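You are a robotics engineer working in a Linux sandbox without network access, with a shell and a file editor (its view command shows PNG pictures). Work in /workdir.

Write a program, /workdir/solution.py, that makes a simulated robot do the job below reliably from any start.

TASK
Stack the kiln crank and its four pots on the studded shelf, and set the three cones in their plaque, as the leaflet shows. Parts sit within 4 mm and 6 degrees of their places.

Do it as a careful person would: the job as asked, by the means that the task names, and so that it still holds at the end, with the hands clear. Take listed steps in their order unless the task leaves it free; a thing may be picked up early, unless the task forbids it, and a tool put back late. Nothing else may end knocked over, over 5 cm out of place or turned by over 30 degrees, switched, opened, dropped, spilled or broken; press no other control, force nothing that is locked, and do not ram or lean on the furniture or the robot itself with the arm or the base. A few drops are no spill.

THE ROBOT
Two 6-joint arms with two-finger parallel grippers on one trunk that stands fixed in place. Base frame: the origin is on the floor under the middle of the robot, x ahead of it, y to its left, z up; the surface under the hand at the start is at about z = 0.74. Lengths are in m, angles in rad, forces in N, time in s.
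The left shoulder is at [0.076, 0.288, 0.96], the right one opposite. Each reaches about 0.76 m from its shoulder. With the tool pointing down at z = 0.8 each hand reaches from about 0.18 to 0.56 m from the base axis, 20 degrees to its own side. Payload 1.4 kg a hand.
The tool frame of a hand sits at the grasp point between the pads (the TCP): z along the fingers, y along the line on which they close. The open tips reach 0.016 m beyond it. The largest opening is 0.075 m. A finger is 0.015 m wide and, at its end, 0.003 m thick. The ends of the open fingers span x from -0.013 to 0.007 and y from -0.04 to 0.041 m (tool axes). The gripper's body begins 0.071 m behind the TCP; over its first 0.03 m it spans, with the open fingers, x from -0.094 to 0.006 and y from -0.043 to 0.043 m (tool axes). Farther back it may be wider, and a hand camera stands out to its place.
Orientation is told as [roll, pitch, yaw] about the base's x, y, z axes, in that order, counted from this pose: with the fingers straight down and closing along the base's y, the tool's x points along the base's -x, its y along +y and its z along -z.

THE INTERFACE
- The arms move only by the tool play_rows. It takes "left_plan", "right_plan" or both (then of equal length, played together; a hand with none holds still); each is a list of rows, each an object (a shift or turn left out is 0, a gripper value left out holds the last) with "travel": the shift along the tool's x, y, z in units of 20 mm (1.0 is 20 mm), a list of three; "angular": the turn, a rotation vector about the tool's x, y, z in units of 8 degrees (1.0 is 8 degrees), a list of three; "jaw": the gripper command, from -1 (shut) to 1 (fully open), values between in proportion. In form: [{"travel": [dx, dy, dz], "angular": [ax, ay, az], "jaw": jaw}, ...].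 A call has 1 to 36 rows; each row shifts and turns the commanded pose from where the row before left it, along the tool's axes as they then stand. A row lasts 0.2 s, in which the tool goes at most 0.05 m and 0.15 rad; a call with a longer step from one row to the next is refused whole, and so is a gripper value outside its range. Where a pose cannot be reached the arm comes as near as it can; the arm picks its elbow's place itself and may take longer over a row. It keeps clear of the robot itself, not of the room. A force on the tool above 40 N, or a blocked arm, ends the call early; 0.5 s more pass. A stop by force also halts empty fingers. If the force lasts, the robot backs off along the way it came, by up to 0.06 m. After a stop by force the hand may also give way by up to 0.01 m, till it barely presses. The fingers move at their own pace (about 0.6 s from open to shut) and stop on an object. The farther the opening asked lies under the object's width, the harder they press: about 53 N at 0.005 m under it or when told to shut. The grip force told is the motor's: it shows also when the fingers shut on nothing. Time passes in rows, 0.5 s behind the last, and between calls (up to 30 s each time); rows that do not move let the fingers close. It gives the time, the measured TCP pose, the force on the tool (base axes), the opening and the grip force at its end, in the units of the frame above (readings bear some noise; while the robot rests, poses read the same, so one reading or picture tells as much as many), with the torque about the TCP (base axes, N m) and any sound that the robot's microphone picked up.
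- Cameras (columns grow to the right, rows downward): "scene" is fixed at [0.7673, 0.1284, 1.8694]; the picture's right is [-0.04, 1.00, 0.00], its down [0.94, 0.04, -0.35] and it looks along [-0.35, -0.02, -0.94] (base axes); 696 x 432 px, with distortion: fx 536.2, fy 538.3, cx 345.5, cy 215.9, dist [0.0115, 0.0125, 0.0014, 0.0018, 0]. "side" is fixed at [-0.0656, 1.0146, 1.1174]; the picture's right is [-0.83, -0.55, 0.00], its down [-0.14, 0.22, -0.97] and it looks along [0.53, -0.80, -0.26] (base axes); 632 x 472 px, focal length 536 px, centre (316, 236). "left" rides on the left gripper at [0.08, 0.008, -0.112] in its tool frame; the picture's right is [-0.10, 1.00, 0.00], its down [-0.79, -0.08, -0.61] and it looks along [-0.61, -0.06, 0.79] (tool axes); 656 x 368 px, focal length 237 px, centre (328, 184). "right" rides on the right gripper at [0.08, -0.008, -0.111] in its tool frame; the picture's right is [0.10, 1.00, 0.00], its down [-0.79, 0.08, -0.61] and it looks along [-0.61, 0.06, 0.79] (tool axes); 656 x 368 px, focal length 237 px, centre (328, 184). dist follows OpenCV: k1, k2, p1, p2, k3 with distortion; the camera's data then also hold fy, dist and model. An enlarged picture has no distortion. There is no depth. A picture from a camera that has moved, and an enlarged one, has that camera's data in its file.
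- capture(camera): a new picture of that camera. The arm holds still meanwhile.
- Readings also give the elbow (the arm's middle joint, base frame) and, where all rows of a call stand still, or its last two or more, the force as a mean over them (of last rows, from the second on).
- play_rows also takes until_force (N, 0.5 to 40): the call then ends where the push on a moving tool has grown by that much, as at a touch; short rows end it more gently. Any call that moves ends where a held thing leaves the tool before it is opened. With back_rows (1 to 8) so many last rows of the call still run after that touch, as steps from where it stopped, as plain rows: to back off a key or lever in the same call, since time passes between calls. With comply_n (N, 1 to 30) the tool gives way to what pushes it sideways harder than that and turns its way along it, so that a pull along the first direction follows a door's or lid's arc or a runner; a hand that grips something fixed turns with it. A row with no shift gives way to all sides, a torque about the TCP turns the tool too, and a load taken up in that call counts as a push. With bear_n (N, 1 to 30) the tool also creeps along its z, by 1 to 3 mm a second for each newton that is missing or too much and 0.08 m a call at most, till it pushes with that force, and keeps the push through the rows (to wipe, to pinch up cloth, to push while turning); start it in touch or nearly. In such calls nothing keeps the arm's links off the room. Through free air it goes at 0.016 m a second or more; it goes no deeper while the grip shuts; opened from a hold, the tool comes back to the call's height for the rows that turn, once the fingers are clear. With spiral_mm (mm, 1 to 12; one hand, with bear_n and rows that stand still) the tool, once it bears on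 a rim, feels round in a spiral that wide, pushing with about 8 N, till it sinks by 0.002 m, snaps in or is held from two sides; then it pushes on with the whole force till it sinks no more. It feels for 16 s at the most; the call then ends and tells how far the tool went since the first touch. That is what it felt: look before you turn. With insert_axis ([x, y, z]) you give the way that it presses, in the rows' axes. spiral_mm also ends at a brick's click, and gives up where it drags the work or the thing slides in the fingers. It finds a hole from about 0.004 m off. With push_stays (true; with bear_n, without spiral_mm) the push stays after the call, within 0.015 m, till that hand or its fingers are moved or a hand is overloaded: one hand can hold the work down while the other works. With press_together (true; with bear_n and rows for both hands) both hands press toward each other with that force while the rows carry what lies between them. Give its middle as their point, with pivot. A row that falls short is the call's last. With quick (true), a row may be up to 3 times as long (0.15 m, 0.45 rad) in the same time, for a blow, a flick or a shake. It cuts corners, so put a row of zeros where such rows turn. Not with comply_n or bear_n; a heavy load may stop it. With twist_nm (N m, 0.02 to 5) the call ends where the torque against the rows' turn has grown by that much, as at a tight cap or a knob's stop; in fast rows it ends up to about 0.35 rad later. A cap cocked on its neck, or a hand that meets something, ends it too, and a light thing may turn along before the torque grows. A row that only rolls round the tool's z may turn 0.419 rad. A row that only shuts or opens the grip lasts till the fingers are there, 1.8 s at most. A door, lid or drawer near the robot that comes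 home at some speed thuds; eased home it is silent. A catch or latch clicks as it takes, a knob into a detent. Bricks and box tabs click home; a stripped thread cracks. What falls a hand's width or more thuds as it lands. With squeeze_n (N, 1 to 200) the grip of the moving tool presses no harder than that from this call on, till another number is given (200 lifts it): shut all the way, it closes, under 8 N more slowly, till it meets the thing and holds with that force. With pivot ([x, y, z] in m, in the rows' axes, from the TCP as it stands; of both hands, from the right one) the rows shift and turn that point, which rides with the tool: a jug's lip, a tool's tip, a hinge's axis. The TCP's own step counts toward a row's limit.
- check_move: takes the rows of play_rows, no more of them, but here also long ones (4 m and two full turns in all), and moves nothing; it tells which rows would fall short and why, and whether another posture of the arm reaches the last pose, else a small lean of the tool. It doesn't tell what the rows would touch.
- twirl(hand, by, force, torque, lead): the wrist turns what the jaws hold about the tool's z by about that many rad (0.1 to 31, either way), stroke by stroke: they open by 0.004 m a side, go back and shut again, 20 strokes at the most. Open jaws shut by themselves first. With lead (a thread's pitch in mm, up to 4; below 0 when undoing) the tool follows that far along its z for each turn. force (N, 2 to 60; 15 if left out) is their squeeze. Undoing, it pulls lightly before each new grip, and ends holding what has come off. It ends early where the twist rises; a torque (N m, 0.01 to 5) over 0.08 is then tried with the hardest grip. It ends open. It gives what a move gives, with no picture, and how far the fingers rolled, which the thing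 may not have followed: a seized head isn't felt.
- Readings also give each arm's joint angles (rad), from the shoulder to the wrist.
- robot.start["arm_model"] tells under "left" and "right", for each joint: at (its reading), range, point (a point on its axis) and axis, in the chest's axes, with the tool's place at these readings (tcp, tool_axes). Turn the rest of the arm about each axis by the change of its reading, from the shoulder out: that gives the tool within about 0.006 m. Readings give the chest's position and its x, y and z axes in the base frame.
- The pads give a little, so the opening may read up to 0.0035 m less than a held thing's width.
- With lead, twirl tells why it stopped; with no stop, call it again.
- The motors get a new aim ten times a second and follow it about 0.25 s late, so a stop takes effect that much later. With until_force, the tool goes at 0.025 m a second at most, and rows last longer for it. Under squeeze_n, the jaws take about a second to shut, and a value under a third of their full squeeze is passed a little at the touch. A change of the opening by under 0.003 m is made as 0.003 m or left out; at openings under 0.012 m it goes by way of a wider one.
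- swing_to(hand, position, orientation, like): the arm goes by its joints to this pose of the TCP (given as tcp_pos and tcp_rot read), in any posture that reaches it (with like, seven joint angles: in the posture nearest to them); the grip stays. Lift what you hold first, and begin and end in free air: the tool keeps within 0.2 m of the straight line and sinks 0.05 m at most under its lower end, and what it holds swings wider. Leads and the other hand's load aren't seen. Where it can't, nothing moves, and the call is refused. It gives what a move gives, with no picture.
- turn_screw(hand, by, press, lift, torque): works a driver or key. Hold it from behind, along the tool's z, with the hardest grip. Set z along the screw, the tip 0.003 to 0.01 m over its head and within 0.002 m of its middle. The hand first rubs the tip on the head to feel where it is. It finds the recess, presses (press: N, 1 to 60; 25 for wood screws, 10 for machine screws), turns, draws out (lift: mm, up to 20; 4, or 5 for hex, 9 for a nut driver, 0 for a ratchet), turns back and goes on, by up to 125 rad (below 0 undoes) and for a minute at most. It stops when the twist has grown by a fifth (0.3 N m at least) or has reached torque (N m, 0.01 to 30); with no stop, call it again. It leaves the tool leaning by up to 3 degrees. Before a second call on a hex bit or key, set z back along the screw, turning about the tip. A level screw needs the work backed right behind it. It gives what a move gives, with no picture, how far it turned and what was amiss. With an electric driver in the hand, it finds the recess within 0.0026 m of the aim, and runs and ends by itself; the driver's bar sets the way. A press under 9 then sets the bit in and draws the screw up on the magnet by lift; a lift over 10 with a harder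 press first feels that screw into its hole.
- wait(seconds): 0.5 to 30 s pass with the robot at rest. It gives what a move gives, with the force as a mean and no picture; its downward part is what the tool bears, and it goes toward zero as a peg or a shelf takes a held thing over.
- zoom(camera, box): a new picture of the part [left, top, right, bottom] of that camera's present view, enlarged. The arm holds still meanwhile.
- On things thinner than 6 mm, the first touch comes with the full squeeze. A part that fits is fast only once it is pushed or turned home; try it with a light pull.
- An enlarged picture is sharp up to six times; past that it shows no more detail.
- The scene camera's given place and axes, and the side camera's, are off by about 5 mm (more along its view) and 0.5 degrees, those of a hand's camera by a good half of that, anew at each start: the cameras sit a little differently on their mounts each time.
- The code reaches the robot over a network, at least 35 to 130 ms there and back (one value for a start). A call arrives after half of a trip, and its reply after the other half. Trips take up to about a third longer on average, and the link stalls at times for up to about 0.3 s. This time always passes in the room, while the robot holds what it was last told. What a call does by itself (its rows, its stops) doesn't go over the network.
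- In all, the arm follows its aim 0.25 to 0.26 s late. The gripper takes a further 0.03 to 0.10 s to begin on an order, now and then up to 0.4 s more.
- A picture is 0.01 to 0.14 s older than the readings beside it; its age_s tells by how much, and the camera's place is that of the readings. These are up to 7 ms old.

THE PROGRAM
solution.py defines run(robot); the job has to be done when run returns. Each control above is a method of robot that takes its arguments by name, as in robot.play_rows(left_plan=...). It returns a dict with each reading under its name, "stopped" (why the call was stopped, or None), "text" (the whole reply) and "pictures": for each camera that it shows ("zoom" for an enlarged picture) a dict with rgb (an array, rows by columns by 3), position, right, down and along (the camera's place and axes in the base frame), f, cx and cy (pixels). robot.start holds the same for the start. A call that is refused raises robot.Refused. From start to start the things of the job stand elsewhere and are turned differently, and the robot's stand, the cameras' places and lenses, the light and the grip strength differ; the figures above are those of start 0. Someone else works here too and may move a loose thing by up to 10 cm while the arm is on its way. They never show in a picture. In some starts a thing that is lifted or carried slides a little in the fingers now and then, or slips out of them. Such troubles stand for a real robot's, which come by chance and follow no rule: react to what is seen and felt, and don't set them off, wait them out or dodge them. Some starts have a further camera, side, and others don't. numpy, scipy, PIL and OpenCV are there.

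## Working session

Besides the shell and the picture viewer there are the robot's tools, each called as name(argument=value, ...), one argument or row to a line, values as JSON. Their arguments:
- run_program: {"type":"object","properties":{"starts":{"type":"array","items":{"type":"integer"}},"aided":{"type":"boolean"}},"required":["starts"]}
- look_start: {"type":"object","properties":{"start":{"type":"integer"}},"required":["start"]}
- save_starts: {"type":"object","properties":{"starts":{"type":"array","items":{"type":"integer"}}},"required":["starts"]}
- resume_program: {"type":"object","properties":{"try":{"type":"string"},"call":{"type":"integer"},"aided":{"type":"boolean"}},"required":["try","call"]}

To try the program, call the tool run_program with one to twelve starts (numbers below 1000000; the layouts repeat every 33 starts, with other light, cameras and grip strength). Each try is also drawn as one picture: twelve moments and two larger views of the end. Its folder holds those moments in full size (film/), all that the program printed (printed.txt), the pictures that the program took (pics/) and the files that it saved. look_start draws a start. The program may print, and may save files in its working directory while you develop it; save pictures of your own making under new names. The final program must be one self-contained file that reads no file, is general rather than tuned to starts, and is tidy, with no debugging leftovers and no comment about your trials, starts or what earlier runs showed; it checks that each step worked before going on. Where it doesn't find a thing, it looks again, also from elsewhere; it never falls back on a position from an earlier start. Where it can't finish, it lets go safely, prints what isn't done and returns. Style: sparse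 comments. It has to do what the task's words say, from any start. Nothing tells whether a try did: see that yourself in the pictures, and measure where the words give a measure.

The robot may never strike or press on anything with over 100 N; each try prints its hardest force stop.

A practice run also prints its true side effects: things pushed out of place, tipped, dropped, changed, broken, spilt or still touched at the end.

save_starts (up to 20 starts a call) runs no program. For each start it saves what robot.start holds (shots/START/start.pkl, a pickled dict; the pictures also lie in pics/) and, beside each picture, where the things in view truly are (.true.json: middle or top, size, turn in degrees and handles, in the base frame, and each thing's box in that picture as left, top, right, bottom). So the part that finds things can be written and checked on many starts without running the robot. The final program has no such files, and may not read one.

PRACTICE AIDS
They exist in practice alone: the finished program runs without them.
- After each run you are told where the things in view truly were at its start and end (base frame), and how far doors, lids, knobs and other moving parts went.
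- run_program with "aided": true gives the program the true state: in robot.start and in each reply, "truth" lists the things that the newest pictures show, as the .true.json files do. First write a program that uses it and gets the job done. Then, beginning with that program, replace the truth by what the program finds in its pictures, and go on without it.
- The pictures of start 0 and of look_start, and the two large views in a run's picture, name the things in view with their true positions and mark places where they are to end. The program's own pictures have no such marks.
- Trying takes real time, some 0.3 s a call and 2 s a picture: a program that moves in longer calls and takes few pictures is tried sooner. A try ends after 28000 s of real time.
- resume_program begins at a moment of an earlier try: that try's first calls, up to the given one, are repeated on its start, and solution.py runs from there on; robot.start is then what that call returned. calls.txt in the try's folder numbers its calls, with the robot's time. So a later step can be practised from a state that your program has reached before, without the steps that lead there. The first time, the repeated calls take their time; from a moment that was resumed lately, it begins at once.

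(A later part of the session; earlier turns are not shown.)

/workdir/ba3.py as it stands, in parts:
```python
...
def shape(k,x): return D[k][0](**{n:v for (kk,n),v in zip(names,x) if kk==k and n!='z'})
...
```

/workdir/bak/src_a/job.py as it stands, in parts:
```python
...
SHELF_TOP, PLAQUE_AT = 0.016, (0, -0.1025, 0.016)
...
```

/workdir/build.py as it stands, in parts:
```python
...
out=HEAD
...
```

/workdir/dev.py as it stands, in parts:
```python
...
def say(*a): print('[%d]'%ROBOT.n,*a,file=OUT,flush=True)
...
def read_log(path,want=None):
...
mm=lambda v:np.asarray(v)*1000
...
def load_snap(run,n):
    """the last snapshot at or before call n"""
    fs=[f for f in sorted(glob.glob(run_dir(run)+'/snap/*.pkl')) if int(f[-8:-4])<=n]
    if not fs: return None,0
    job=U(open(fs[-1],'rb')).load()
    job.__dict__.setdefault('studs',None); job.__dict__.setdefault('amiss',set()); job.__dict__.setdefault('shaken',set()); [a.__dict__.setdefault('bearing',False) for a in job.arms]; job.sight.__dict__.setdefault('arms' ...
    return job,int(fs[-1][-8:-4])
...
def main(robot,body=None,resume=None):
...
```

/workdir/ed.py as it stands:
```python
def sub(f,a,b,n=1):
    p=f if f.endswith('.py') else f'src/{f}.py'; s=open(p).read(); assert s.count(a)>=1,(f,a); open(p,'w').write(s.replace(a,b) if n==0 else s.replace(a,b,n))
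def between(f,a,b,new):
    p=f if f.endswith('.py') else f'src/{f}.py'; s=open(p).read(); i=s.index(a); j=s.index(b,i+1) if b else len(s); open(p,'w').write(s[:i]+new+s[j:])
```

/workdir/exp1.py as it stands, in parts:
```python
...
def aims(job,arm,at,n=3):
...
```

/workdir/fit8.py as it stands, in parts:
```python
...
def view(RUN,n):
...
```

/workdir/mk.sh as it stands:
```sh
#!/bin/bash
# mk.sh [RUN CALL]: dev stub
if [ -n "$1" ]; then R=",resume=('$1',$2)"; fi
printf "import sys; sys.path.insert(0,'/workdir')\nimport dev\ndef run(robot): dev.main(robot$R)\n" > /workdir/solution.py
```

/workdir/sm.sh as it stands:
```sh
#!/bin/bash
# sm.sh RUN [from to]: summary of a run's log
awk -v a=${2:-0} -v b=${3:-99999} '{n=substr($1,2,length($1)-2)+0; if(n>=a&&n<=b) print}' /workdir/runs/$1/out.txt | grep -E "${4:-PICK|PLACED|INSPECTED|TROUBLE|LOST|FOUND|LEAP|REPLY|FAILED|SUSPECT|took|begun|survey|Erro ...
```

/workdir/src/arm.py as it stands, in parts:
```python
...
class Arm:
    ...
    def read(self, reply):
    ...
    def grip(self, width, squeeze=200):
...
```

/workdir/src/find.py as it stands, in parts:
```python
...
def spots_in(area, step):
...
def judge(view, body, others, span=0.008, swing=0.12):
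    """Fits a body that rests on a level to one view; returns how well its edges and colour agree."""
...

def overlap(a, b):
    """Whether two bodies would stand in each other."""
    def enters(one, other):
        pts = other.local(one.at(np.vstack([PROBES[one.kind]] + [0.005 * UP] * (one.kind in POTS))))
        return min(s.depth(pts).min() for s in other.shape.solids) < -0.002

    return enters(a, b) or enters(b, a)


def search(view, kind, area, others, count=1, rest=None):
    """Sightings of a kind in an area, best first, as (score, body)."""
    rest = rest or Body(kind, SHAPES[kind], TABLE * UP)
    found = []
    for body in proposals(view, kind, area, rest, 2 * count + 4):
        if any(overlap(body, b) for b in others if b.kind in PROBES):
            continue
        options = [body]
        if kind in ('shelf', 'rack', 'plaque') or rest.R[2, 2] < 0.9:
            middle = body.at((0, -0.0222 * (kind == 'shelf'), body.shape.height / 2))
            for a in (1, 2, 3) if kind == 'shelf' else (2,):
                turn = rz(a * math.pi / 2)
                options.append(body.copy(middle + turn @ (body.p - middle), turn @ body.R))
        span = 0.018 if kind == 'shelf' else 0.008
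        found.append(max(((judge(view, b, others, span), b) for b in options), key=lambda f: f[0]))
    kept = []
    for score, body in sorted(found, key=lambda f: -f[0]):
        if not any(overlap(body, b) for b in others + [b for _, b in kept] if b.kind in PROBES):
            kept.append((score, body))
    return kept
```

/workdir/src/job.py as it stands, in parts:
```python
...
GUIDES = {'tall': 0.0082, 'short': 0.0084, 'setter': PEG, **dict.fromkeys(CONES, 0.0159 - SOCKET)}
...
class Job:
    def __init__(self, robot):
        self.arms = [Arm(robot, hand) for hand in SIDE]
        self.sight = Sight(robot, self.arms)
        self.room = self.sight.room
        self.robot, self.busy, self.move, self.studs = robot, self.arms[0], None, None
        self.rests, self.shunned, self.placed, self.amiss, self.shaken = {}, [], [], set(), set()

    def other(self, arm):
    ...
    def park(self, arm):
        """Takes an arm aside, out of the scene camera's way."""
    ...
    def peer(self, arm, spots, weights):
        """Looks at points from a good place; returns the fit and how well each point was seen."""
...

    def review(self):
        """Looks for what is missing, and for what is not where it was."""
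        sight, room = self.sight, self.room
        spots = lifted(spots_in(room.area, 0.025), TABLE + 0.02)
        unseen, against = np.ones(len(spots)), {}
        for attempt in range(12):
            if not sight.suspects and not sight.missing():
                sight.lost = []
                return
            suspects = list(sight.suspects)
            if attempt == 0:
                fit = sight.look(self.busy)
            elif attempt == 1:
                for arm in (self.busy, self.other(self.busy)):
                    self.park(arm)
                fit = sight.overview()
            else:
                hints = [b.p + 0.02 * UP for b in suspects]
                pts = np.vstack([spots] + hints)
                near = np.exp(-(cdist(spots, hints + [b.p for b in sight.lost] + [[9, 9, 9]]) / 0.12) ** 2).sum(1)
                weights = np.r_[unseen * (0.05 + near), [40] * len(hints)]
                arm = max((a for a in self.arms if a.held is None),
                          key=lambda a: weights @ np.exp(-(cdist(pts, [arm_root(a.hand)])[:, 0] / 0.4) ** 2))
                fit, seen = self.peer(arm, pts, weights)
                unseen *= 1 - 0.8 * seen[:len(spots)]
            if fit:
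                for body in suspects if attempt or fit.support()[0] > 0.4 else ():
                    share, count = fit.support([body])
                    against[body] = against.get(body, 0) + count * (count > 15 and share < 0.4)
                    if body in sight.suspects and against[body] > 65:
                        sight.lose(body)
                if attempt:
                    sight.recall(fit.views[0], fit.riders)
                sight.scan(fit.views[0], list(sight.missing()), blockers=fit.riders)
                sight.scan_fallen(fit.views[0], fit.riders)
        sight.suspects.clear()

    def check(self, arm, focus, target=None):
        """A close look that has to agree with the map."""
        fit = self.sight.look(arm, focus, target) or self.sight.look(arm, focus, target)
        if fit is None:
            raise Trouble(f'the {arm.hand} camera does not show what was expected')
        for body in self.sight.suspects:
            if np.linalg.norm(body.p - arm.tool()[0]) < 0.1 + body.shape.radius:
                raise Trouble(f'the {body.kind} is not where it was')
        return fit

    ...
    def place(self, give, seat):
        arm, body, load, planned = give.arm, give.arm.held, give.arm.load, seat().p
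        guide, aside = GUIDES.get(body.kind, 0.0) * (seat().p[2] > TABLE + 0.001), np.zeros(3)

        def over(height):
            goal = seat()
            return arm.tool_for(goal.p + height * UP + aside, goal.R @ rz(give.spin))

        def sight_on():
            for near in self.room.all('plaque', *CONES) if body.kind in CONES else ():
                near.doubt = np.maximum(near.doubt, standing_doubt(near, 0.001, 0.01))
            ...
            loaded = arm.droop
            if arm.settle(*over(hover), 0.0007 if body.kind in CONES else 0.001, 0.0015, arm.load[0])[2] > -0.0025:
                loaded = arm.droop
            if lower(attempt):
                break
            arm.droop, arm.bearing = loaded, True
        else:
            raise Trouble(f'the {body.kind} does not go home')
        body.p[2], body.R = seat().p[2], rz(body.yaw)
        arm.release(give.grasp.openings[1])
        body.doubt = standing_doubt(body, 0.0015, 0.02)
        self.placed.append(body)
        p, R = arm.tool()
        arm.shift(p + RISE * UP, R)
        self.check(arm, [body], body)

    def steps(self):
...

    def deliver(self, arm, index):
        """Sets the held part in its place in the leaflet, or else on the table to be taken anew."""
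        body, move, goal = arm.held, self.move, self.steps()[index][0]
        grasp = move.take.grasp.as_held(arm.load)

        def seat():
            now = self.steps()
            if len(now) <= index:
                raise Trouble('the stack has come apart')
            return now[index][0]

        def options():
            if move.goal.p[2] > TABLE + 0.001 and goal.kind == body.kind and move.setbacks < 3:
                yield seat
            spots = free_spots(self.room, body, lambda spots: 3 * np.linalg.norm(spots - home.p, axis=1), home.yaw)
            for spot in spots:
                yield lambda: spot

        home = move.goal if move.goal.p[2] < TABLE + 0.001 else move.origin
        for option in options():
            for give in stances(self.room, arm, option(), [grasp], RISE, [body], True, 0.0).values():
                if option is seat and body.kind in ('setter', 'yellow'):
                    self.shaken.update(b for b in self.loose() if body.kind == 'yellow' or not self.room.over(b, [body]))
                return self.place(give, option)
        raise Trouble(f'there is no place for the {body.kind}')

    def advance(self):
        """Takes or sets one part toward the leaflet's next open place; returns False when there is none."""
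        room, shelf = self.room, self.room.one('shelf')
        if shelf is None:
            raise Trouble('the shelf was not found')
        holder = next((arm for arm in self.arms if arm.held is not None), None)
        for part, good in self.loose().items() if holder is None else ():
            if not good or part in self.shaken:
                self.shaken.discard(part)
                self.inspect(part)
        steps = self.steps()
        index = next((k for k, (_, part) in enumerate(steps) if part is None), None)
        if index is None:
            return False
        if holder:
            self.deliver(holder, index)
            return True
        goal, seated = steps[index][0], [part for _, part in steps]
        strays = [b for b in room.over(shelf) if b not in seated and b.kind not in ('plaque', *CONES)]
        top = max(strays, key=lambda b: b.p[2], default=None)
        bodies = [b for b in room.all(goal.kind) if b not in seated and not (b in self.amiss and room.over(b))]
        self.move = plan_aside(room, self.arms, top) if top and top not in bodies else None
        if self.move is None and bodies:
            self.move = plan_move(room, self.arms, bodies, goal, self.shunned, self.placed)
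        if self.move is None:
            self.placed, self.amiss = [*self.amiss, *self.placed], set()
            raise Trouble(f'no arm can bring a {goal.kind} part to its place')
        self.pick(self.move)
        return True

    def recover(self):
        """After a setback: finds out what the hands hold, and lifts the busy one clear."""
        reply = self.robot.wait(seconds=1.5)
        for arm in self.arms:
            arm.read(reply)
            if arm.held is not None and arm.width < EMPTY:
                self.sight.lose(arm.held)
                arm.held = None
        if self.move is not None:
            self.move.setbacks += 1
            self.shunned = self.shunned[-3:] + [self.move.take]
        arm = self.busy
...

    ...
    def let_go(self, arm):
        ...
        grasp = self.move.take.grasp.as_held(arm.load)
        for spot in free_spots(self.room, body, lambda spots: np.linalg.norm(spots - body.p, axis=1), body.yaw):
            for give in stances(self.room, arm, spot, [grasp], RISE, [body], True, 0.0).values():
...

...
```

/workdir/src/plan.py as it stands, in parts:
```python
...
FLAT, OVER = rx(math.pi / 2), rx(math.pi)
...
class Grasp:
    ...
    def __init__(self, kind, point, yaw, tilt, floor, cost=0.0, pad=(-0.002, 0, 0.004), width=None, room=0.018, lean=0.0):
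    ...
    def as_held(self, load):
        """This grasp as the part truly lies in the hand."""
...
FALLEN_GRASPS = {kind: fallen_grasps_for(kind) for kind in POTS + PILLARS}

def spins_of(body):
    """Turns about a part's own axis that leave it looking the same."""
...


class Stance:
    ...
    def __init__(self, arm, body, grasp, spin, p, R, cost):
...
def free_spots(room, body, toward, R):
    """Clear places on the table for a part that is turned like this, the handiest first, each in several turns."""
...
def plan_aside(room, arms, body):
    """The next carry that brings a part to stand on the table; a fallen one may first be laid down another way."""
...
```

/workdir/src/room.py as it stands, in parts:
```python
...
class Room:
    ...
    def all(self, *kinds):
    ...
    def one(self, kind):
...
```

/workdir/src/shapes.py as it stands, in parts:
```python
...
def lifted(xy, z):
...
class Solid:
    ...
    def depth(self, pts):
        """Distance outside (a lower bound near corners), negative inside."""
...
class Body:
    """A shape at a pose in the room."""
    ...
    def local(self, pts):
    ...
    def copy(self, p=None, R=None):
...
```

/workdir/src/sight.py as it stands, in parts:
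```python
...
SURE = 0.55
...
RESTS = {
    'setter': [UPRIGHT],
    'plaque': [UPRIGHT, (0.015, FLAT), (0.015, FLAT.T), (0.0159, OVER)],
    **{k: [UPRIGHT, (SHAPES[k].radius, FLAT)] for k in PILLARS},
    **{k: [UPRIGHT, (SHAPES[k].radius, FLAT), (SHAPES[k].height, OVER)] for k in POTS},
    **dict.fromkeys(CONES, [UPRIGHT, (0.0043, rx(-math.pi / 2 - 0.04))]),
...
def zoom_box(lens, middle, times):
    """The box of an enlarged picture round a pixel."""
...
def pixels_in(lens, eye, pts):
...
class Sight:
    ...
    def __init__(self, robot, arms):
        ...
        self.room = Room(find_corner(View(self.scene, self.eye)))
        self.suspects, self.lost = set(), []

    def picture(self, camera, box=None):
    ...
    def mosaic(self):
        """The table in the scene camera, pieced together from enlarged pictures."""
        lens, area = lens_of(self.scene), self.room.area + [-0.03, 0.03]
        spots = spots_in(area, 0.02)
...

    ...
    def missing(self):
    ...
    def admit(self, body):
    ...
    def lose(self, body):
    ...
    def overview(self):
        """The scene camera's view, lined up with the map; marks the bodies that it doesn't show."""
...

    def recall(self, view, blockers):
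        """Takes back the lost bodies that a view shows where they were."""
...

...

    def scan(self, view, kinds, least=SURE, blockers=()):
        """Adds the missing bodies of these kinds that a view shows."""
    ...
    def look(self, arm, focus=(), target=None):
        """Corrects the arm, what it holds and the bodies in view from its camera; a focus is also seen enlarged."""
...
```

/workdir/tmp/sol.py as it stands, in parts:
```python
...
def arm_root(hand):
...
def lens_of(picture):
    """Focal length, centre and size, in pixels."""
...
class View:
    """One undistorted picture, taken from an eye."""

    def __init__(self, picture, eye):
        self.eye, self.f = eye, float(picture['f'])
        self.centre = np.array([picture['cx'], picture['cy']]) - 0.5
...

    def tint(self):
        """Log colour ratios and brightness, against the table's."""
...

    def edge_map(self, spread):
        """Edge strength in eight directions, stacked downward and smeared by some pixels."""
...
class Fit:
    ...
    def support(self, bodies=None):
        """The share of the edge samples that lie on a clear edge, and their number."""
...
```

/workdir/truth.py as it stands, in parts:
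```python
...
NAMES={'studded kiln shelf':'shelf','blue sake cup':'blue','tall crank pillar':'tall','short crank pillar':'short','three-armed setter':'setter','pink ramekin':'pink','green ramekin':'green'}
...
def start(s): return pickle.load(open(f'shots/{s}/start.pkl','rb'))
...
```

```bash
cd /workdir && cat > t.py <<'EOF'
from ed import *
# plan.py
sub('plan','''def spins_of(body):''','''def grounded(body):
    """Whether a part rests on the bare table."""
    return body.at(body.shape.corners)[:, 2].min() < TABLE + 0.006


def levelled(body):
    """The nearest way for a part to rest on a level: upright, lying or upside down."""
    if body.lean < FALLEN:
        return rz(body.yaw)
    return rz(math.atan2(body.R[0, 2], -body.R[1, 2])) @ FLAT if body.lean < math.pi - FALLEN else OVER


def spins_of(body):''')
# job.py
sub('job',"GUIDES.get(body.kind, 0.0) * (seat().p[2] > TABLE + 0.001), np.zeros(3)","0.0 if grounded(seat()) else GUIDES.get(body.kind, 0.0), np.zeros(3)")
sub('job',"body.p[2], body.R = seat().p[2], rz(body.yaw)","body.p[2], body.R = seat().p[2], levelled(body)")
between('job','    def deliver(self','        def seat():','''    def refuges(self, body, near):
        """Places on the table near a point for the held part, turned as it was to be set down or as it was taken."""
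        def far(spots):
            return 3 * np.linalg.norm(spots - near, axis=1)

        for like in sorted((self.move.goal, self.move.origin), key=grounded, reverse=True):
            yield from free_spots(self.room, body, far, levelled(like))

    def deliver(self, arm, index):
        """Sets the held part in its place in the leaflet, or else on the table to be taken anew."""
        body, move, goal = arm.held, self.move, self.steps()[index][0]
        grasp = move.take.grasp.as_held(arm.load)
        home = move.goal if grounded(move.goal) else move.origin

''')
between('job','        def options():','        for option in options():','''        def options():
            if home is move.origin and goal.kind == body.kind and move.setbacks < 3:
                yield seat
            for spot in self.refuges(body, home.at(body.shape.height / 2 * UP)):
                yield lambda: spot

''')
between('job','        bodies = [b for b in room.all(goal.kind) if b not in seated','        if self.move is None and bodies:','''        fallen = [b for b in room.all(*FALLEN_GRASPS) if b.lean > FALLEN]
        bodies = [b for b in room.all(goal.kind) if b not in seated + fallen and not (b in self.amiss and room.over(b))]
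        aside = [top] * (top not in [None] + bodies + fallen) + fallen
        self.move = next(filter(None, (plan_aside(room, self.arms, b) for b in aside)), None)
''')
sub('job',"for spot in free_spots(self.room, body, lambda spots: np.linalg.norm(spots - body.p, axis=1), body.yaw):","for spot in self.refuges(body, body.p):")

# review
between('job','    def review(self):','    def check(self','''    def review(self):
        """Looks for what is missing, and for what is not where it was."""
        sight, room = self.sight, self.room
        spots = lifted(spots_in(room.area, 0.025), TABLE + 0.02)
        unseen, against = np.ones(len(spots)), {}
        for attempt in range(12):
            if not sight.missing():
                sight.lost = []
            if not sight.suspects and sight.missing() in ({}, self.unfound):
                return
            suspects = list(sight.suspects)
            if attempt == 0:
                camera, fit = self.busy.hand, sight.look(self.busy)
            elif attempt == 1:
                for arm in (self.busy, self.other(self.busy)):
                    self.park(arm)
                camera, fit = 'scene', sight.overview()
            else:
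                hints = [b.p + 0.02 * UP for b in suspects]
                pts = np.vstack([spots] + hints)
                near = np.exp(-(cdist(spots, hints + [b.p for b in sight.lost] + [[9, 9, 9]]) / 0.12) ** 2).sum(1)
                weights = np.r_[unseen * (0.05 + near), [40] * len(hints)]
                arm = max((a for a in self.arms if a.held is None),
                          key=lambda a: weights @ np.exp(-(cdist(pts, [arm_root(a.hand)])[:, 0] / 0.4) ** 2))
                camera, (fit, seen) = arm.hand, self.peer(arm, pts, weights)
                unseen *= 1 - 0.8 * seen[:len(spots)]
            if fit:
                for body in suspects if attempt or fit.support()[0] > 0.4 else ():
                    share, count = fit.support([body])
                    against[body] = against.get(body, 0) + count * (count > 15 and share < 0.4)
                    if body in sight.suspects and against[body] > 65:
                        sight.lose(body)
                sight.hunt(camera, fit.views[0], fit.riders, sight.lost if attempt else [])
        sight.suspects.clear()
        self.unfound = sight.missing()

''')
sub('job',"self.rests, self.shunned, self.placed, self.amiss, self.shaken = {}, [], [], set(), set()","self.rests, self.unfound, self.shunned, self.placed = {}, {}, [], []\n        self.amiss, self.shaken = set(), set()")
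sub('job',"        reply = self.robot.wait(seconds=1.5)\n","        reply, self.unfound = self.robot.wait(seconds=1.5), {}\n")

between('sight','    def recall(self','    def scan(self','''    def close_up(self, camera, view, body):
        """An enlarged view of a body, from where another view was taken."""
        lens = self.lenses[camera]
        uv = pixels_in(lens, view.eye, body.at(body.shape.corners))
        times = float(np.clip((lens[2] / (1.8 * np.ptp(uv, axis=0) + 16)).min(), 1.6, 5))
        return View(self.picture(camera, zoom_box(lens, (uv.min(0) + uv.max(0)) / 2, times)), view.eye, view.table_tint())

    def sightings(self, view, kind, others, count, near=None):
        """Sightings of a kind in any way that it can rest, on the table or on the stack; best first, as (score, body)."""
        room, found = self.room, []
        levels = [(b.p[2] + top, b.p[:2, None] + [-r, r]) for base, top, r in (('shelf', SHELF_TOP, 0.15), ('setter', PLATE, 0.06))
                  for b in room.all(base)]
        for (z, area), (height, R) in product([(TABLE, room.area)] + levels, RESTS[kind]):
            area = area if near is None else np.clip(near[:2, None] + [-0.11, 0.11], area[:, :1], area[:, 1:])
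            found += search(view, kind, area, others, count, Body(kind, SHAPES[kind], (z + height) * UP, R))
        return sorted(found, key=lambda f: -f[0])

    def hunt(self, camera, view, blockers, lost):
        """Adds the missing bodies that a view shows, where they were or anywhere, if an enlarged picture bears them out."""
        self.scan(view, [kind for kind in self.missing() if kind in ('shelf', 'rack', *CONES)], blockers=blockers)
        for kind, count in self.missing().items():
            others = self.room.bodies + list(blockers)
            former = [b.copy() for b in lost if b.kind == kind]
            leads = [(judge(view, b, others, 0.004), b) for b in former if not clashes(b, others)]
            leads += self.sightings(view, kind, others, count)[:count + 2] if kind in RESTS else []
            for score, lead in leads:
                others = self.room.bodies + list(blockers)
                if score > SURE - 0.1 and kind in self.missing() and not clashes(lead, others):
                    close = self.close_up(camera, view, lead)
                    rivals = self.sightings(close, kind, others, 1, lead.p) if kind in RESTS else []
                    score, body = max([(judge(close, lead, others, 0.003), lead)] + rivals, key=lambda f: f[0])
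                    if score > SURE:
                        self.admit(body)

''')
sub('sight',"        self.suspects, self.lost = set(), []\n","        self.lenses = {'scene': lens_of(self.scene), **{arm.hand: arm.lens for arm in arms}}\n        self.suspects, self.lost = set(), []\n")
sub('sight',"lens, area = lens_of(self.scene), self.room.area","lens, area = self.lenses['scene'], self.room.area")
between('find','def overlap(a, b):','def search(','''def clashes(body, others):
    """Whether a body would stand in another."""
    def enters(one, other):
        pts = other.local(one.at(np.vstack([PROBES[one.kind]] + [0.005 * UP] * (one.kind in POTS))))
        return min(s.depth(pts).min() for s in other.shape.solids) < -0.002

    return any(enters(body, b) or enters(b, body) or math.dist(body.p, b.p) < 0.005 for b in others if b.kind in PROBES)


''')
sub('find',"if any(overlap(body, b) for b in others if b.kind in PROBES):","if clashes(body, others):")
sub('find',"if not any(overlap(body, b) for b in others + [b for _, b in kept] if b.kind in PROBES):","if not clashes(body, others + [b for _, b in kept]):")
sub('vision',"    def __init__(self, picture, eye):\n        self.eye, self.f = eye, float(picture['f'])","    def __init__(self, picture, eye, table=None):\n        self.eye, self.f, self.table = eye, float(picture['f']), table")
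between('vision','    def tint(self):','    def edge_map','''    def ratios(self):
        c = np.log(cv2.GaussianBlur(self.rgb, (0, 0), 0.8) + 12)
        return np.dstack([c[..., 0] - c[..., 1], c[..., 2] - c[..., 1], c[..., 1]])

    def table_tint(self):
        if self.table is None:
            self.table, some = np.float32([-0.28, 0.17, 5.1]), self.ratios()[::4, ::4].reshape(-1, 3)
            for reach in (0.16, 0.08):
                near = some[(np.abs(some - self.table) < [reach, reach, 0.6]).all(1)]
                self.table = np.median(near, 0) if len(near) > 0.02 * len(some) else self.table
        return self.table

    def tint(self):
        """Log colour ratios and brightness, against the table's."""
        if 'tint' not in self.maps:
            self.maps['tint'] = self.ratios() - self.table_tint()
        return self.maps['tint']

''')
sub('dev.py',"job.sight.lost=[b for b","job.__dict__.setdefault('unfound',{}); job.sight.__dict__.setdefault('lenses',{'scene':lens_of(job.sight.scene),**{a.hand:a.lens for a in job.arms}}); job.shunned=[s for s in job.shunned if isinstance(s,Stance) and hasattr(s,'body')]; job.sight.lost=[b for b")
EOF
python t.py && grep -n "overlap\|scan_fallen\|recall" src/*.py *.py | head; python build.py tmp/built.py
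```

```text
t.py:89:between('sight','    def recall(self','    def scan(self','''    def close_up(self, camera, view, body):
t.py:126:between('find','def overlap(a, b):','def search(','''def clashes(body, others):
t.py:136:sub('find',"if any(overlap(body, b) for b in others if b.kind in PROBES):","if clashes(body, others):")
t.py:137:sub('find',"if not any(overlap(body, b) for b in others + [b for _, b in kept] if b.kind in PROBES):","if not clashes(body, others + [b for _, b in kept]):")
dups set()
unused ['run']
long lines 6 lines 2338
```

```bash
cd /workdir && grep -l "slipped" runs/*/out.txt | while read f; do echo $f; grep -B7 "slipped" $f | sed 's/droop \[[^]]*\]//; s/  */ /g; s/\[ /[/g' | cut -c1-150; done
```

```text
(no output)
```

```bash
cd /workdir && for r in runs/018*; do echo $r; grep -n "TROUBLE" $r/out.txt | head -5 | cut -c1-120; done; grep -B8 -m1 "leaves\|left the\|REPLY" runs/018_start7/out.txt | sed 's/droop \[[^]]*\]//; s/  */ /g; s/\[ /[/g' | cut -c1-200
```

```text
runs/018_start10
402:[498] TROUBLE the yellow is not where it was
runs/018_start13
258:[325] TROUBLE the setter is not where it was
377:[507] TROUBLE the left camera does not show what was expected
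403:[558] TROUBLE the fingers closed to 0.000 m on the pink
427:[609] TROUBLE the pink is not where it was
566:[805] TROUBLE the setter is not where it was
runs/018_start19
158:[207] TROUBLE the right arm was stopped: stopped in row 12 (right hand): the held thing left the tool; the commanded
runs/018_start4
runs/018_start6
559:[696] TROUBLE the teal does not go home
runs/018_start7
147:[195] TROUBLE the left arm was stopped: stopped in row 6 (left hand): the held thing left the tool; the commanded po
402:[512] TROUBLE the setter is not where it was
runs/018_start8
380:[469] TROUBLE the left arm was stopped: stopped in row 17 (left hand): the held thing left the tool; the commanded p
runs/018_start9
[186] settle [-0.9 -0.8 0.1] in 1
[187] shift miss [-0.8 -0.1 0.2] [3. 0.3 1.2] F [-0.4 0.7 0.4]
[189] look l [0.2 0.1 -0.1 -0.9 1. 0.1] 0.96/860 setter [0.1 0.2 0. 0. 0. 0.9] 0.96/497 3s
[190] shift miss [-0.4 -0. 0.4] [-4.4 -1.9 0.2] F [0.4 0.6 0.2]
[190] settle [-0.4 -0. 0.4] in 1
[191] grip 21.5 42.9
[192] shift miss [2.4 2.4 2.9] [10.9 -14.6 0.3] F [0.2 0.3 -2.4]
[194] look l [0. -0.5 0.2 -0.2 0.6 -0.4] 0.93/823 setter [0.4 0.2 -0.2 5. -1.2 -1.3] 0.88/406 3s
[195] REPLY stopped in row 6 (left hand): the held thing left the tool; the commanded pose is now the measured one ['stopped in row 6 (left hand):the held thing left the tool; the commanded pose is no
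```

```bash
cd /workdir && ls runs/018_start9 runs/018_start9/film; cat runs/018_start9/printed.txt | cut -c1-400 | head -40; du -sh runs; df -h . | tail -1
```

```text
runs/018_start9:
calls.txt
film
film.png
log.pkl
out.txt
pics
printed.txt
snap
solution.py

runs/018_start9/film:
00_0s.png
01_58s.png
02_116s.png
03_146s.png
04_204s.png
05_286s.png
06_395s.png
07_549s.png
08_754s.png
09_883s.png
10_1042s.png
11_1158s.png
Done.
6.9G	runs
/dev/vda        252G  9.2G   72G  12% /
```

```bash
cd /workdir && cat > final.py <<'EOF'
# last true places (aided runs) against the leaflet, from the log
import sys,glob,numpy as np,math; from dev import read_log; from truth import NAMES; from kin import *
for d in [d for a in sys.argv[1:] for d in sorted(glob.glob('runs/%s*'%a))]:
    T=None
    for n,kw,r in read_log(d+'/log.pkl',()):
        if r['pictures'] and r.get('truth') and kw.get('camera')=='scene' and len(r['truth'])>=len(T or [])-30: T=r['truth'] if T is None or len(r['truth'])>=14 else T
    sh=[t for t in T if NAMES[t['name']]=='shelf'][0]; R=rz(math.radians(sh['yaw'])); o=np.array(sh['centre'])+R@[0,0.0222,0]; out=[]
    for t in sorted(T,key=lambda t:t['centre'][2]):
        k=NAMES[t['name']]; p=np.array(t['centre'])
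        if k=='shelf': continue
        if k=='setter': p=p+rz(math.radians(t['yaw']))@[0,-0.018,0]
        l=(p-o)@R
        off=min(np.linalg.norm(l[:2]-0.072*np.array([math.cos(a),math.sin(a)])) for a in np.radians([90,210,330])) if k in('tall','short') else np.hypot(*l[:2])
        out.append('%s%d:%.1f'%(k[:2],round(p[2]*1000),off*1000))
    print(d[5:],len(T),' '.join(out),'|',open(d+'/printed.txt').read().strip().split('\n')[-1][:40])
EOF
python final.py 018_start9 018_start4
cat >> t.py <<'EOF'
EOF
cat > drops.py <<'EOF'
# dev only: lets chosen parts fall during the carry, to practise the recovery
import sys; sys.path.insert(0,'/workdir')
import dev; from dev import *
def run(robot,odds,most=3,resume=None):
    rng=np.random.default_rng(int(abs(robot.start['right_tcp_pos'][0])*1e4)+int(abs(robot.start['left_tcp_pos'][1])*1e4)); st={'n':0,'armed':None}
    if not hasattr(Arm,'play0'): Arm.play0=Arm.play; Job.deliver0=Job.deliver
    def deliver(job,arm,index):
        st['armed']=arm.held if st['n']<most and not grounded(job.move.goal) and rng.random()<odds.get(arm.held.kind,0) and arm.held not in st else None
        return Job.deliver0(job,arm,index)
    def play(arm,aims,**o):
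        if aims and arm.held is not None and arm.held is st['armed']:
            st['armed']=None; st['n']+=1; st[arm.held]=1
            Arm.play0(arm,aims[:max(1,int(len(aims)*rng.uniform(0.1,0.65)))],**o); say('DROP',arm.held.kind,mm(arm.held.p))
            w=arm.width; arm.grip(min(w+0.02,OPEN)); arm.grip(0); arm.stopped='dev drop'
            return
        return Arm.play0(arm,aims,**o)
    Arm.play=play; Job.deliver=deliver
    dev.main(robot,resume=resume)
EOF
sed -i 's/PICK|PLACED|INSPECTED/PICK|DROP|PLACED|INSPECTED/' sm.sh; mkdir -p bak/ctx9 && cp src/*.py bak/ctx9/; ./mk.sh
```

```text
018_start9 16 bl784:0.9 ta801:0.9 ta801:1.0 ta801:0.7 se832:0.4 pi853:0.4 sh868:0.7 sh868:0.9 sh868:0.9 se884:0.5 gr905:1.0 sh920:0.9 sh920:0.9 sh920:0.7 se936:1.8 | Done.
018_start4 16 bl784:1.3 ta801:1.2 ta801:0.4 ta801:0.4 se832:1.3 pi853:18.2 sh868:0.2 sh868:0.7 sh868:1.4 se884:0.4 gr905:1.6 sh920:0.2 sh920:0.4 sh920:1.4 se936:0.2 | Done.
```

run_program(
  starts=[4,13],
  aided=true,
)

```text
start 4: the program ran to its end; ended at 996 s after 644 calls; force stops 0; side effects: none; picture: runs/023_start4/film.png
truly, at the start (base frame, m): studded kiln shelf middle [0.525, 0.2, 0.752], turned -90.0 degrees; blue sake cup middle [0.585, -0.146, 0.768], turned -75.0 degrees; tall crank pillar middle [0.455, 0.067, 0.785], turned 52.0 degrees; tall crank pillar middle [0.378, -0.127, 0.785], turned -50.0 degrees; tall crank pillar middle [0.497, -0.189, 0.785], turned 106.0 degrees; three-armed setter middle [0.402, 0.447, 0.746], turned 92.0 degrees; pink ramekin middle [0.449, -0.109, 0.755], turned 118.0 degrees; short crank pillar middle [0.524, -0.016, 0.77], turned -127.0 degrees; short crank pillar middle [0.365, 0.001, 0.77], turned 43.0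 degrees; short crank pillar middle [0.602, 0.034, 0.77], turned -114.0 degrees; three-armed setter middle [0.568, 0.431, 0.746], turned -91.0 degrees; green ramekin middle [0.342, -0.2, 0.755], turned 168.0 degrees; short crank pillar middle [0.313, 0.331, 0.77], turned -162.0 degrees; short crank pillar middle [0.437, -0.262, 0.77], turned 145.0 degrees; short crank pillar middle [0.435, 0.018, 0.77], turned 168.0 degrees; three-armed setter middle [0.51, 0.679, 0.746], turned -25.0 degrees
truly, at the end (base frame, m): studded kiln shelf middle [0.525, 0.2, 0.752], turned -90.0 degrees; blue sake cup middle [0.547, 0.2, 0.784], turned -91.0 degrees; tall crank pillar middle [0.62, 0.201, 0.801], turned 66.0 degrees; tall crank pillar middle [0.511, 0.263, 0.801], turned 11.0 degrees; tall crank pillar middle [0.511, 0.138, 0.801], turned 136.0 degrees; three-armed setter middle [0.538, 0.215, 0.832], turned 30.0 degrees; pink ramekin middle [0.547, 0.201, 0.853], turned 163.0 degrees; short crank pillar middle [0.619, 0.201, 0.868], turned -112.0 degrees; short crank pillar middle [0.511, 0.263, 0.868], turned 73.0 degrees; short crank pillar middle [0.619, 0.201, 0.92], turned -115.0 degrees; three-armed setter middle [0.538, 0.184, 0.884], turned 150.0 degrees; green ramekin middle [0.545, 0.2, 0.905], turned -147.0 degrees; short crank pillar middle [0.511, 0.262, 0.92], turned 138.0 degrees; short crank pillar middle [0.511, 0.137, 0.92], turned -169.0 degrees; short crank pillar middle [0.511, 0.138, 0.868], turned 154.0 degrees; three-armed setter middle [0.566, 0.2, 0.936], turned -90.0 degrees
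Done.

start 13: the program ran to its end; ended at 1281 s after 759 calls; force stops 0; side effects: none; picture: runs/023_start13/film.png
truly, at the start (base frame, m): studded kiln shelf middle [0.622, 0.037, 0.752], turned -93.0 degrees; blue sake cup middle [0.662, -0.362, 0.768], turned -140.0 degrees; tall crank pillar middle [0.418, -0.007, 0.785], turned -146.0 degrees; tall crank pillar middle [0.41, -0.152, 0.785], turned -171.0 degrees; tall crank pillar middle [0.652, -0.287, 0.785], turned -63.0 degrees; three-armed setter middle [0.498, 0.247, 0.746], turned -81.0 degrees; pink ramekin middle [0.563, -0.127, 0.755], turned 81.0 degrees; short crank pillar middle [0.563, -0.264, 0.77], turned 160.0 degrees; short crank pillar middle [0.644, -0.447, 0.77], turned -118.0 degrees; short crank pillar middle [0.422, -0.408, 0.77], turned 38.0 degrees; three-armed setter middle [0.68, 0.251, 0.746], turned -83.0 degrees; green ramekin middle [0.575, -0.37, 0.755], turned -85.0 degrees; short crank pillar middle [0.405, 0.059, 0.77], turned 155.0 degrees; short crank pillar middle [0.404, -0.21, 0.77], turned 18.0 degrees; short crank pillar middle [0.696, -0.162, 0.77], turned -23.0 degrees; three-armed setter middle [0.545, 0.462, 0.746], turned 22.0 degrees
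truly, at the end (base frame, m): studded kiln shelf middle [0.622, 0.037, 0.752], turned -93.0 degrees; blue sake cup middle [0.644, 0.038, 0.784], turned -127.0 degrees; tall crank pillar middle [0.611, 0.101, 0.801], turned -119.0 degrees; tall crank pillar middle [0.716, 0.033, 0.801], turned -143.0 degrees; tall crank pillar middle [0.606, -0.024, 0.801], turned -35.0 degrees; three-armed setter middle [0.663, 0.035, 0.832], turned -92.0 degrees; pink ramekin middle [0.646, 0.035, 0.853], turned 108.0 degrees; short crank pillar middle [0.612, 0.1, 0.92], turned -142.0 degrees; short crank pillar middle [0.606, -0.025, 0.868], turned -75.0 degrees; short crank pillar middle [0.717, 0.032, 0.92], turned 111.0 degrees; three-armed setter middle [0.664, 0.034, 0.936], turned -92.0 degrees; green ramekin middle [0.646, 0.036, 0.905], turned -88.0 degrees; short crank pillar middle [0.611, 0.1, 0.868], turned 167.0 degrees; short crank pillar middle [0.717, 0.033, 0.868], turned 60.0 degrees; short crank pillar middle [0.607, -0.025, 0.92], turned -10.0 degrees; three-armed setter middle [0.663, 0.034, 0.884], turned -92.0 degrees
Done.
```

```bash
cd /workdir; python final.py 023; python potmove.py 023_start4 023_start13; ./sm.sh 023_start13 0 9999 "PICK|INSPECTED|TROUBLE|LOST|FOUND|LEAP|REPLY|FAILED|took|Error|jump" | cut -c1-120; ./sm.sh 023_start4 0 9999 "INSPECTED|TROUBLE|LOST|FOUND|LEAP|REPLY|FAILED|took|Error|jump" | cut -c1-120
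```

```text
023_start13 16 bl784:2.2 ta801:1.1 ta801:0.9 ta801:1.2 se832:0.9 pi853:2.0 sh868:1.1 sh868:0.5 sh868:1.3 se884:1.5 gr905:1.8 sh920:0.5 sh920:0.9 sh920:2.1 se936:2.2 | Done.
023_start4 16 bl784:0.2 ta801:1.3 ta801:0.7 ta801:0.4 se832:0.6 pi853:1.0 sh868:1.0 sh868:0.7 sh868:0.4 se884:0.5 gr905:2.2 sh920:1.0 sh920:0.4 sh920:0.7 se936:0.8 | Done.
023_start4 
023_start13 
[23] PICK blue right [668.8 -352.9 740. ] -> [648.1 46. 756. ] tilt 54 pt [0. 0. 38.] cost 0.3+0.1
[46] jump [0.1 -0.2 -1.1]
[49] PICK tall left [414.6 -144.4 740. ] -> [720.1 42.9 756. ] tilt 59 pt [0. 0. 56.] cost 0.0+0.6
[78] jump [2.1 -1.1 2.6]
[81] PICK tall left [421.6 1.3 740. ] -> [614.7 109.6 756. ] tilt 35 pt [0. 0. 56.] cost 0.0+0.0
[105] jump [0.9 -0.5 0.4]
[108] PICK tall right [657.4 -278. 740. ] -> [609.7 -14.6 756. ] tilt 41 pt [0. 0. 56.] cost 0.0+0.0
[136] jump [0.4 0.5 1. ]
[139] PICK setter left [482.5 252.5 740. ] -> [648.4 46.3 826. ] tilt 46 pt [0. 44. 6.] cost 0.4+0.4
[168] jump [-0.8 0.3 -1.7]
[174] INSPECTED blue [-1.7 -0.3 16. ] in 3
[174] PICK pink left [568.1 -118.2 740. ] -> [648.7 45.7 838. ] tilt 46 pt [0. 0. 17.] cost 0.5+1.6
[198] jump [-0.2 0.1 -0.2]
[201] PICK short left [408.4 -202.3 740. ] -> [720.2 42.9 838. ] tilt 65 pt [0. 0. 49.] cost 0.0+0.4
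[236] jump [1.2 -0.5 1.6]
[239] PICK short left [407.8 66.9 740. ] -> [615.1 110.2 838. ] tilt 35 pt [0. 0. 26.] cost 0.0+0.1
[264] jump [0.3 0.7 0.1]
[267] PICK short right [651.1 -438.2 740. ] -> [610.1 -15.4 838. ] tilt 46 pt [0. 0. 26.] cost 0.0+0.0
[295] jump [0.8 0.5 0.7]
[298] PICK setter left [552.5 454.8 740. ] -> [648.1 45.9 878. ] tilt 50 pt [0. 44. 6.] cost 0.2+0.5
[328] jump [-0.6 0.2 -3.5]
[333] INSPECTED pink [1.5 1.4 98. ] in 2
[333] PICK green right [580.8 -361.7 740. ] -> [648.7 45.4 890. ] tilt 54 pt [0. 0. 17.] cost 0.3+3.4
[359] jump [0.1 -0.1 0.2]
[362] PICK short right [428. -400.6 740. ] -> [421.5 -42.5 740. ] tilt 10 pt [0. 0. 26.] cost 0.0+0.0
[386] jump [-0. -0. -0.1]
[389] PICK short left [421.3 -41.5 740. ] -> [720.3 42.8 890. ] tilt 65 pt [0. 0. 49.] cost 0.0+1.0
[419] jump [0.7 -0.2 1.3]
[422] PICK short right [568. -254.9 740. ] -> [421.5 -5. 740. ] tilt 20 pt [0. 0. 26.] cost 0.0+0.0
[433] LEAP rack [0. -0.2 0. ] [-0. -0. -180.] 0.81->0.93/77
[441] LEAP rack [-0.1 -0.2 0. ] [-0. -0. -180.] 0.78->0.96/272
[448] jump [0.3 1.3 -0.4]
[451] PICK short left [419.9 -6.7 740. ] -> [614.6 109.4 890. ] tilt 41 pt [0. 0. 26.] cost 0.0+0.0
[480] jump [0.6 0. 0.5]
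[483] PICK short right [700.1 -151.7 740. ] -> [609.8 -15.5 890. ] tilt 50 pt [0. 0. 26.] cost 0.0+0.1
[511] jump [0.4 0.2 -0.5]
[514] PICK setter left [663.6 258. 740. ] -> [648.2 46. 930. ] tilt 50 pt [0. 44. 6.] cost 0.4+2.2
[545] jump [-0.3 -0.1 -1.2]
[550] INSPECTED green [-1.4 0.2 150. ] in 2
[550] PICK yellow right [453.1 -285.6 740. ] -> [434. -5. 740.] tilt 10 pt [0. 0. 23.5] cost 0.0+0.0
[575] jump [0.4 0.2 0.1]
[578] PICK yellow left [434. -5.7 740. ] -> [648.8 44.9 942. ] tilt 54 pt [0. 0. 23.5] cost 0.0+0.5
[610] jump [-0.9 0.4 -2.8]
[616] INSPECTED blue [-2.1 -0.4 16. ] in 3
[619] INSPECTED pink [0.7 2.4 98. ] in 3
[625] INSPECTED green [-0.1 0.9 150. ] in 6
[625] PICK plaque left [460.8 106. 740. ] -> [544.9 50. 756. ] tilt 30 pt [-28. 0. 9.] cost 0.5+8.7
[651] jump [-0.4 0.1 0.1]
[654] PICK red right [474.8 -180.5 745.1] -> [548.7 77.7 761.1] tilt 41 pt [0. -1.5 42. ] cost 0.0+0.0
[659] LEAP red [1. 0.8 0. ] [0. 0. 5.1] 0.88->0.97/51
[682] jump [-0.5 0.1 -1.7]
[685] PICK teal left [477.2 -108.3 745.1] -> [546.6 49.4 761.1] tilt 41 pt [0. -1.5 42. ] cost 0.3+1.6
[695] LEAP teal [-0.3 -4. 0. ] [0. 0. -6.] 0.85->0.92/59
[718] jump [-0.1 0.1 -1.9]
[721] PICK purple right [476. -144.3 745.1] -> [545. 21.4 761.1] tilt 50 pt [0. -1.5 42. ] cost 0.0+0.9
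[727] LEAP purple [3. 2.2 0. ] [0. 0. 6.3] 0.90->0.96/56
[748] jump [0. -0.1 0. ]
[759] took 1263s
[55] jump [0.1 0. 0.1]
[83] jump [1.3 -0.3 0.6]
[112] jump [0.1 0.3 0.1]
[142] jump [0.2 0.2 0.1]
[172] jump [-0.5 0.1 0.9]
[178] INSPECTED blue [0. 0.2 16. ] in 3
[203] jump [0.1 0.1 -0.1]
[231] jump [-0.1 0. -0.2]
[262] jump [-0.1 0. -0.1]
[290] jump [0.4 -0.2 -1.9]
[319] jump [-0.9 -0.1 -1.9]
[324] INSPECTED pink [0.1 -0.1 98. ] in 2
[347] jump [-0. -0. -0.]
[377] jump [1.1 0. 0.7]
[405] jump [0.3 -0. -0.1]
[434] jump [-0.3 0.6 0. ]
[466] jump [-0.2 0.1 -0.2]
[471] INSPECTED green [0.5 -1.8 150. ] in 2
[495] jump [0.3 -0.1 -2.4]
[501] INSPECTED blue [0.2 -0.1 16. ] in 3
[507] INSPECTED pink [-0.7 0.8 98. ] in 6
[510] INSPECTED green [0. -0.2 150. ] in 3
[534] jump [-0.1 0. -0. ]
[566] jump [-0.1 0.1 -0.5]
[599] jump [-0.8 0. -0.8]
[631] jump [0.7 -0.2 -1.1]
[644] took 1052s
```

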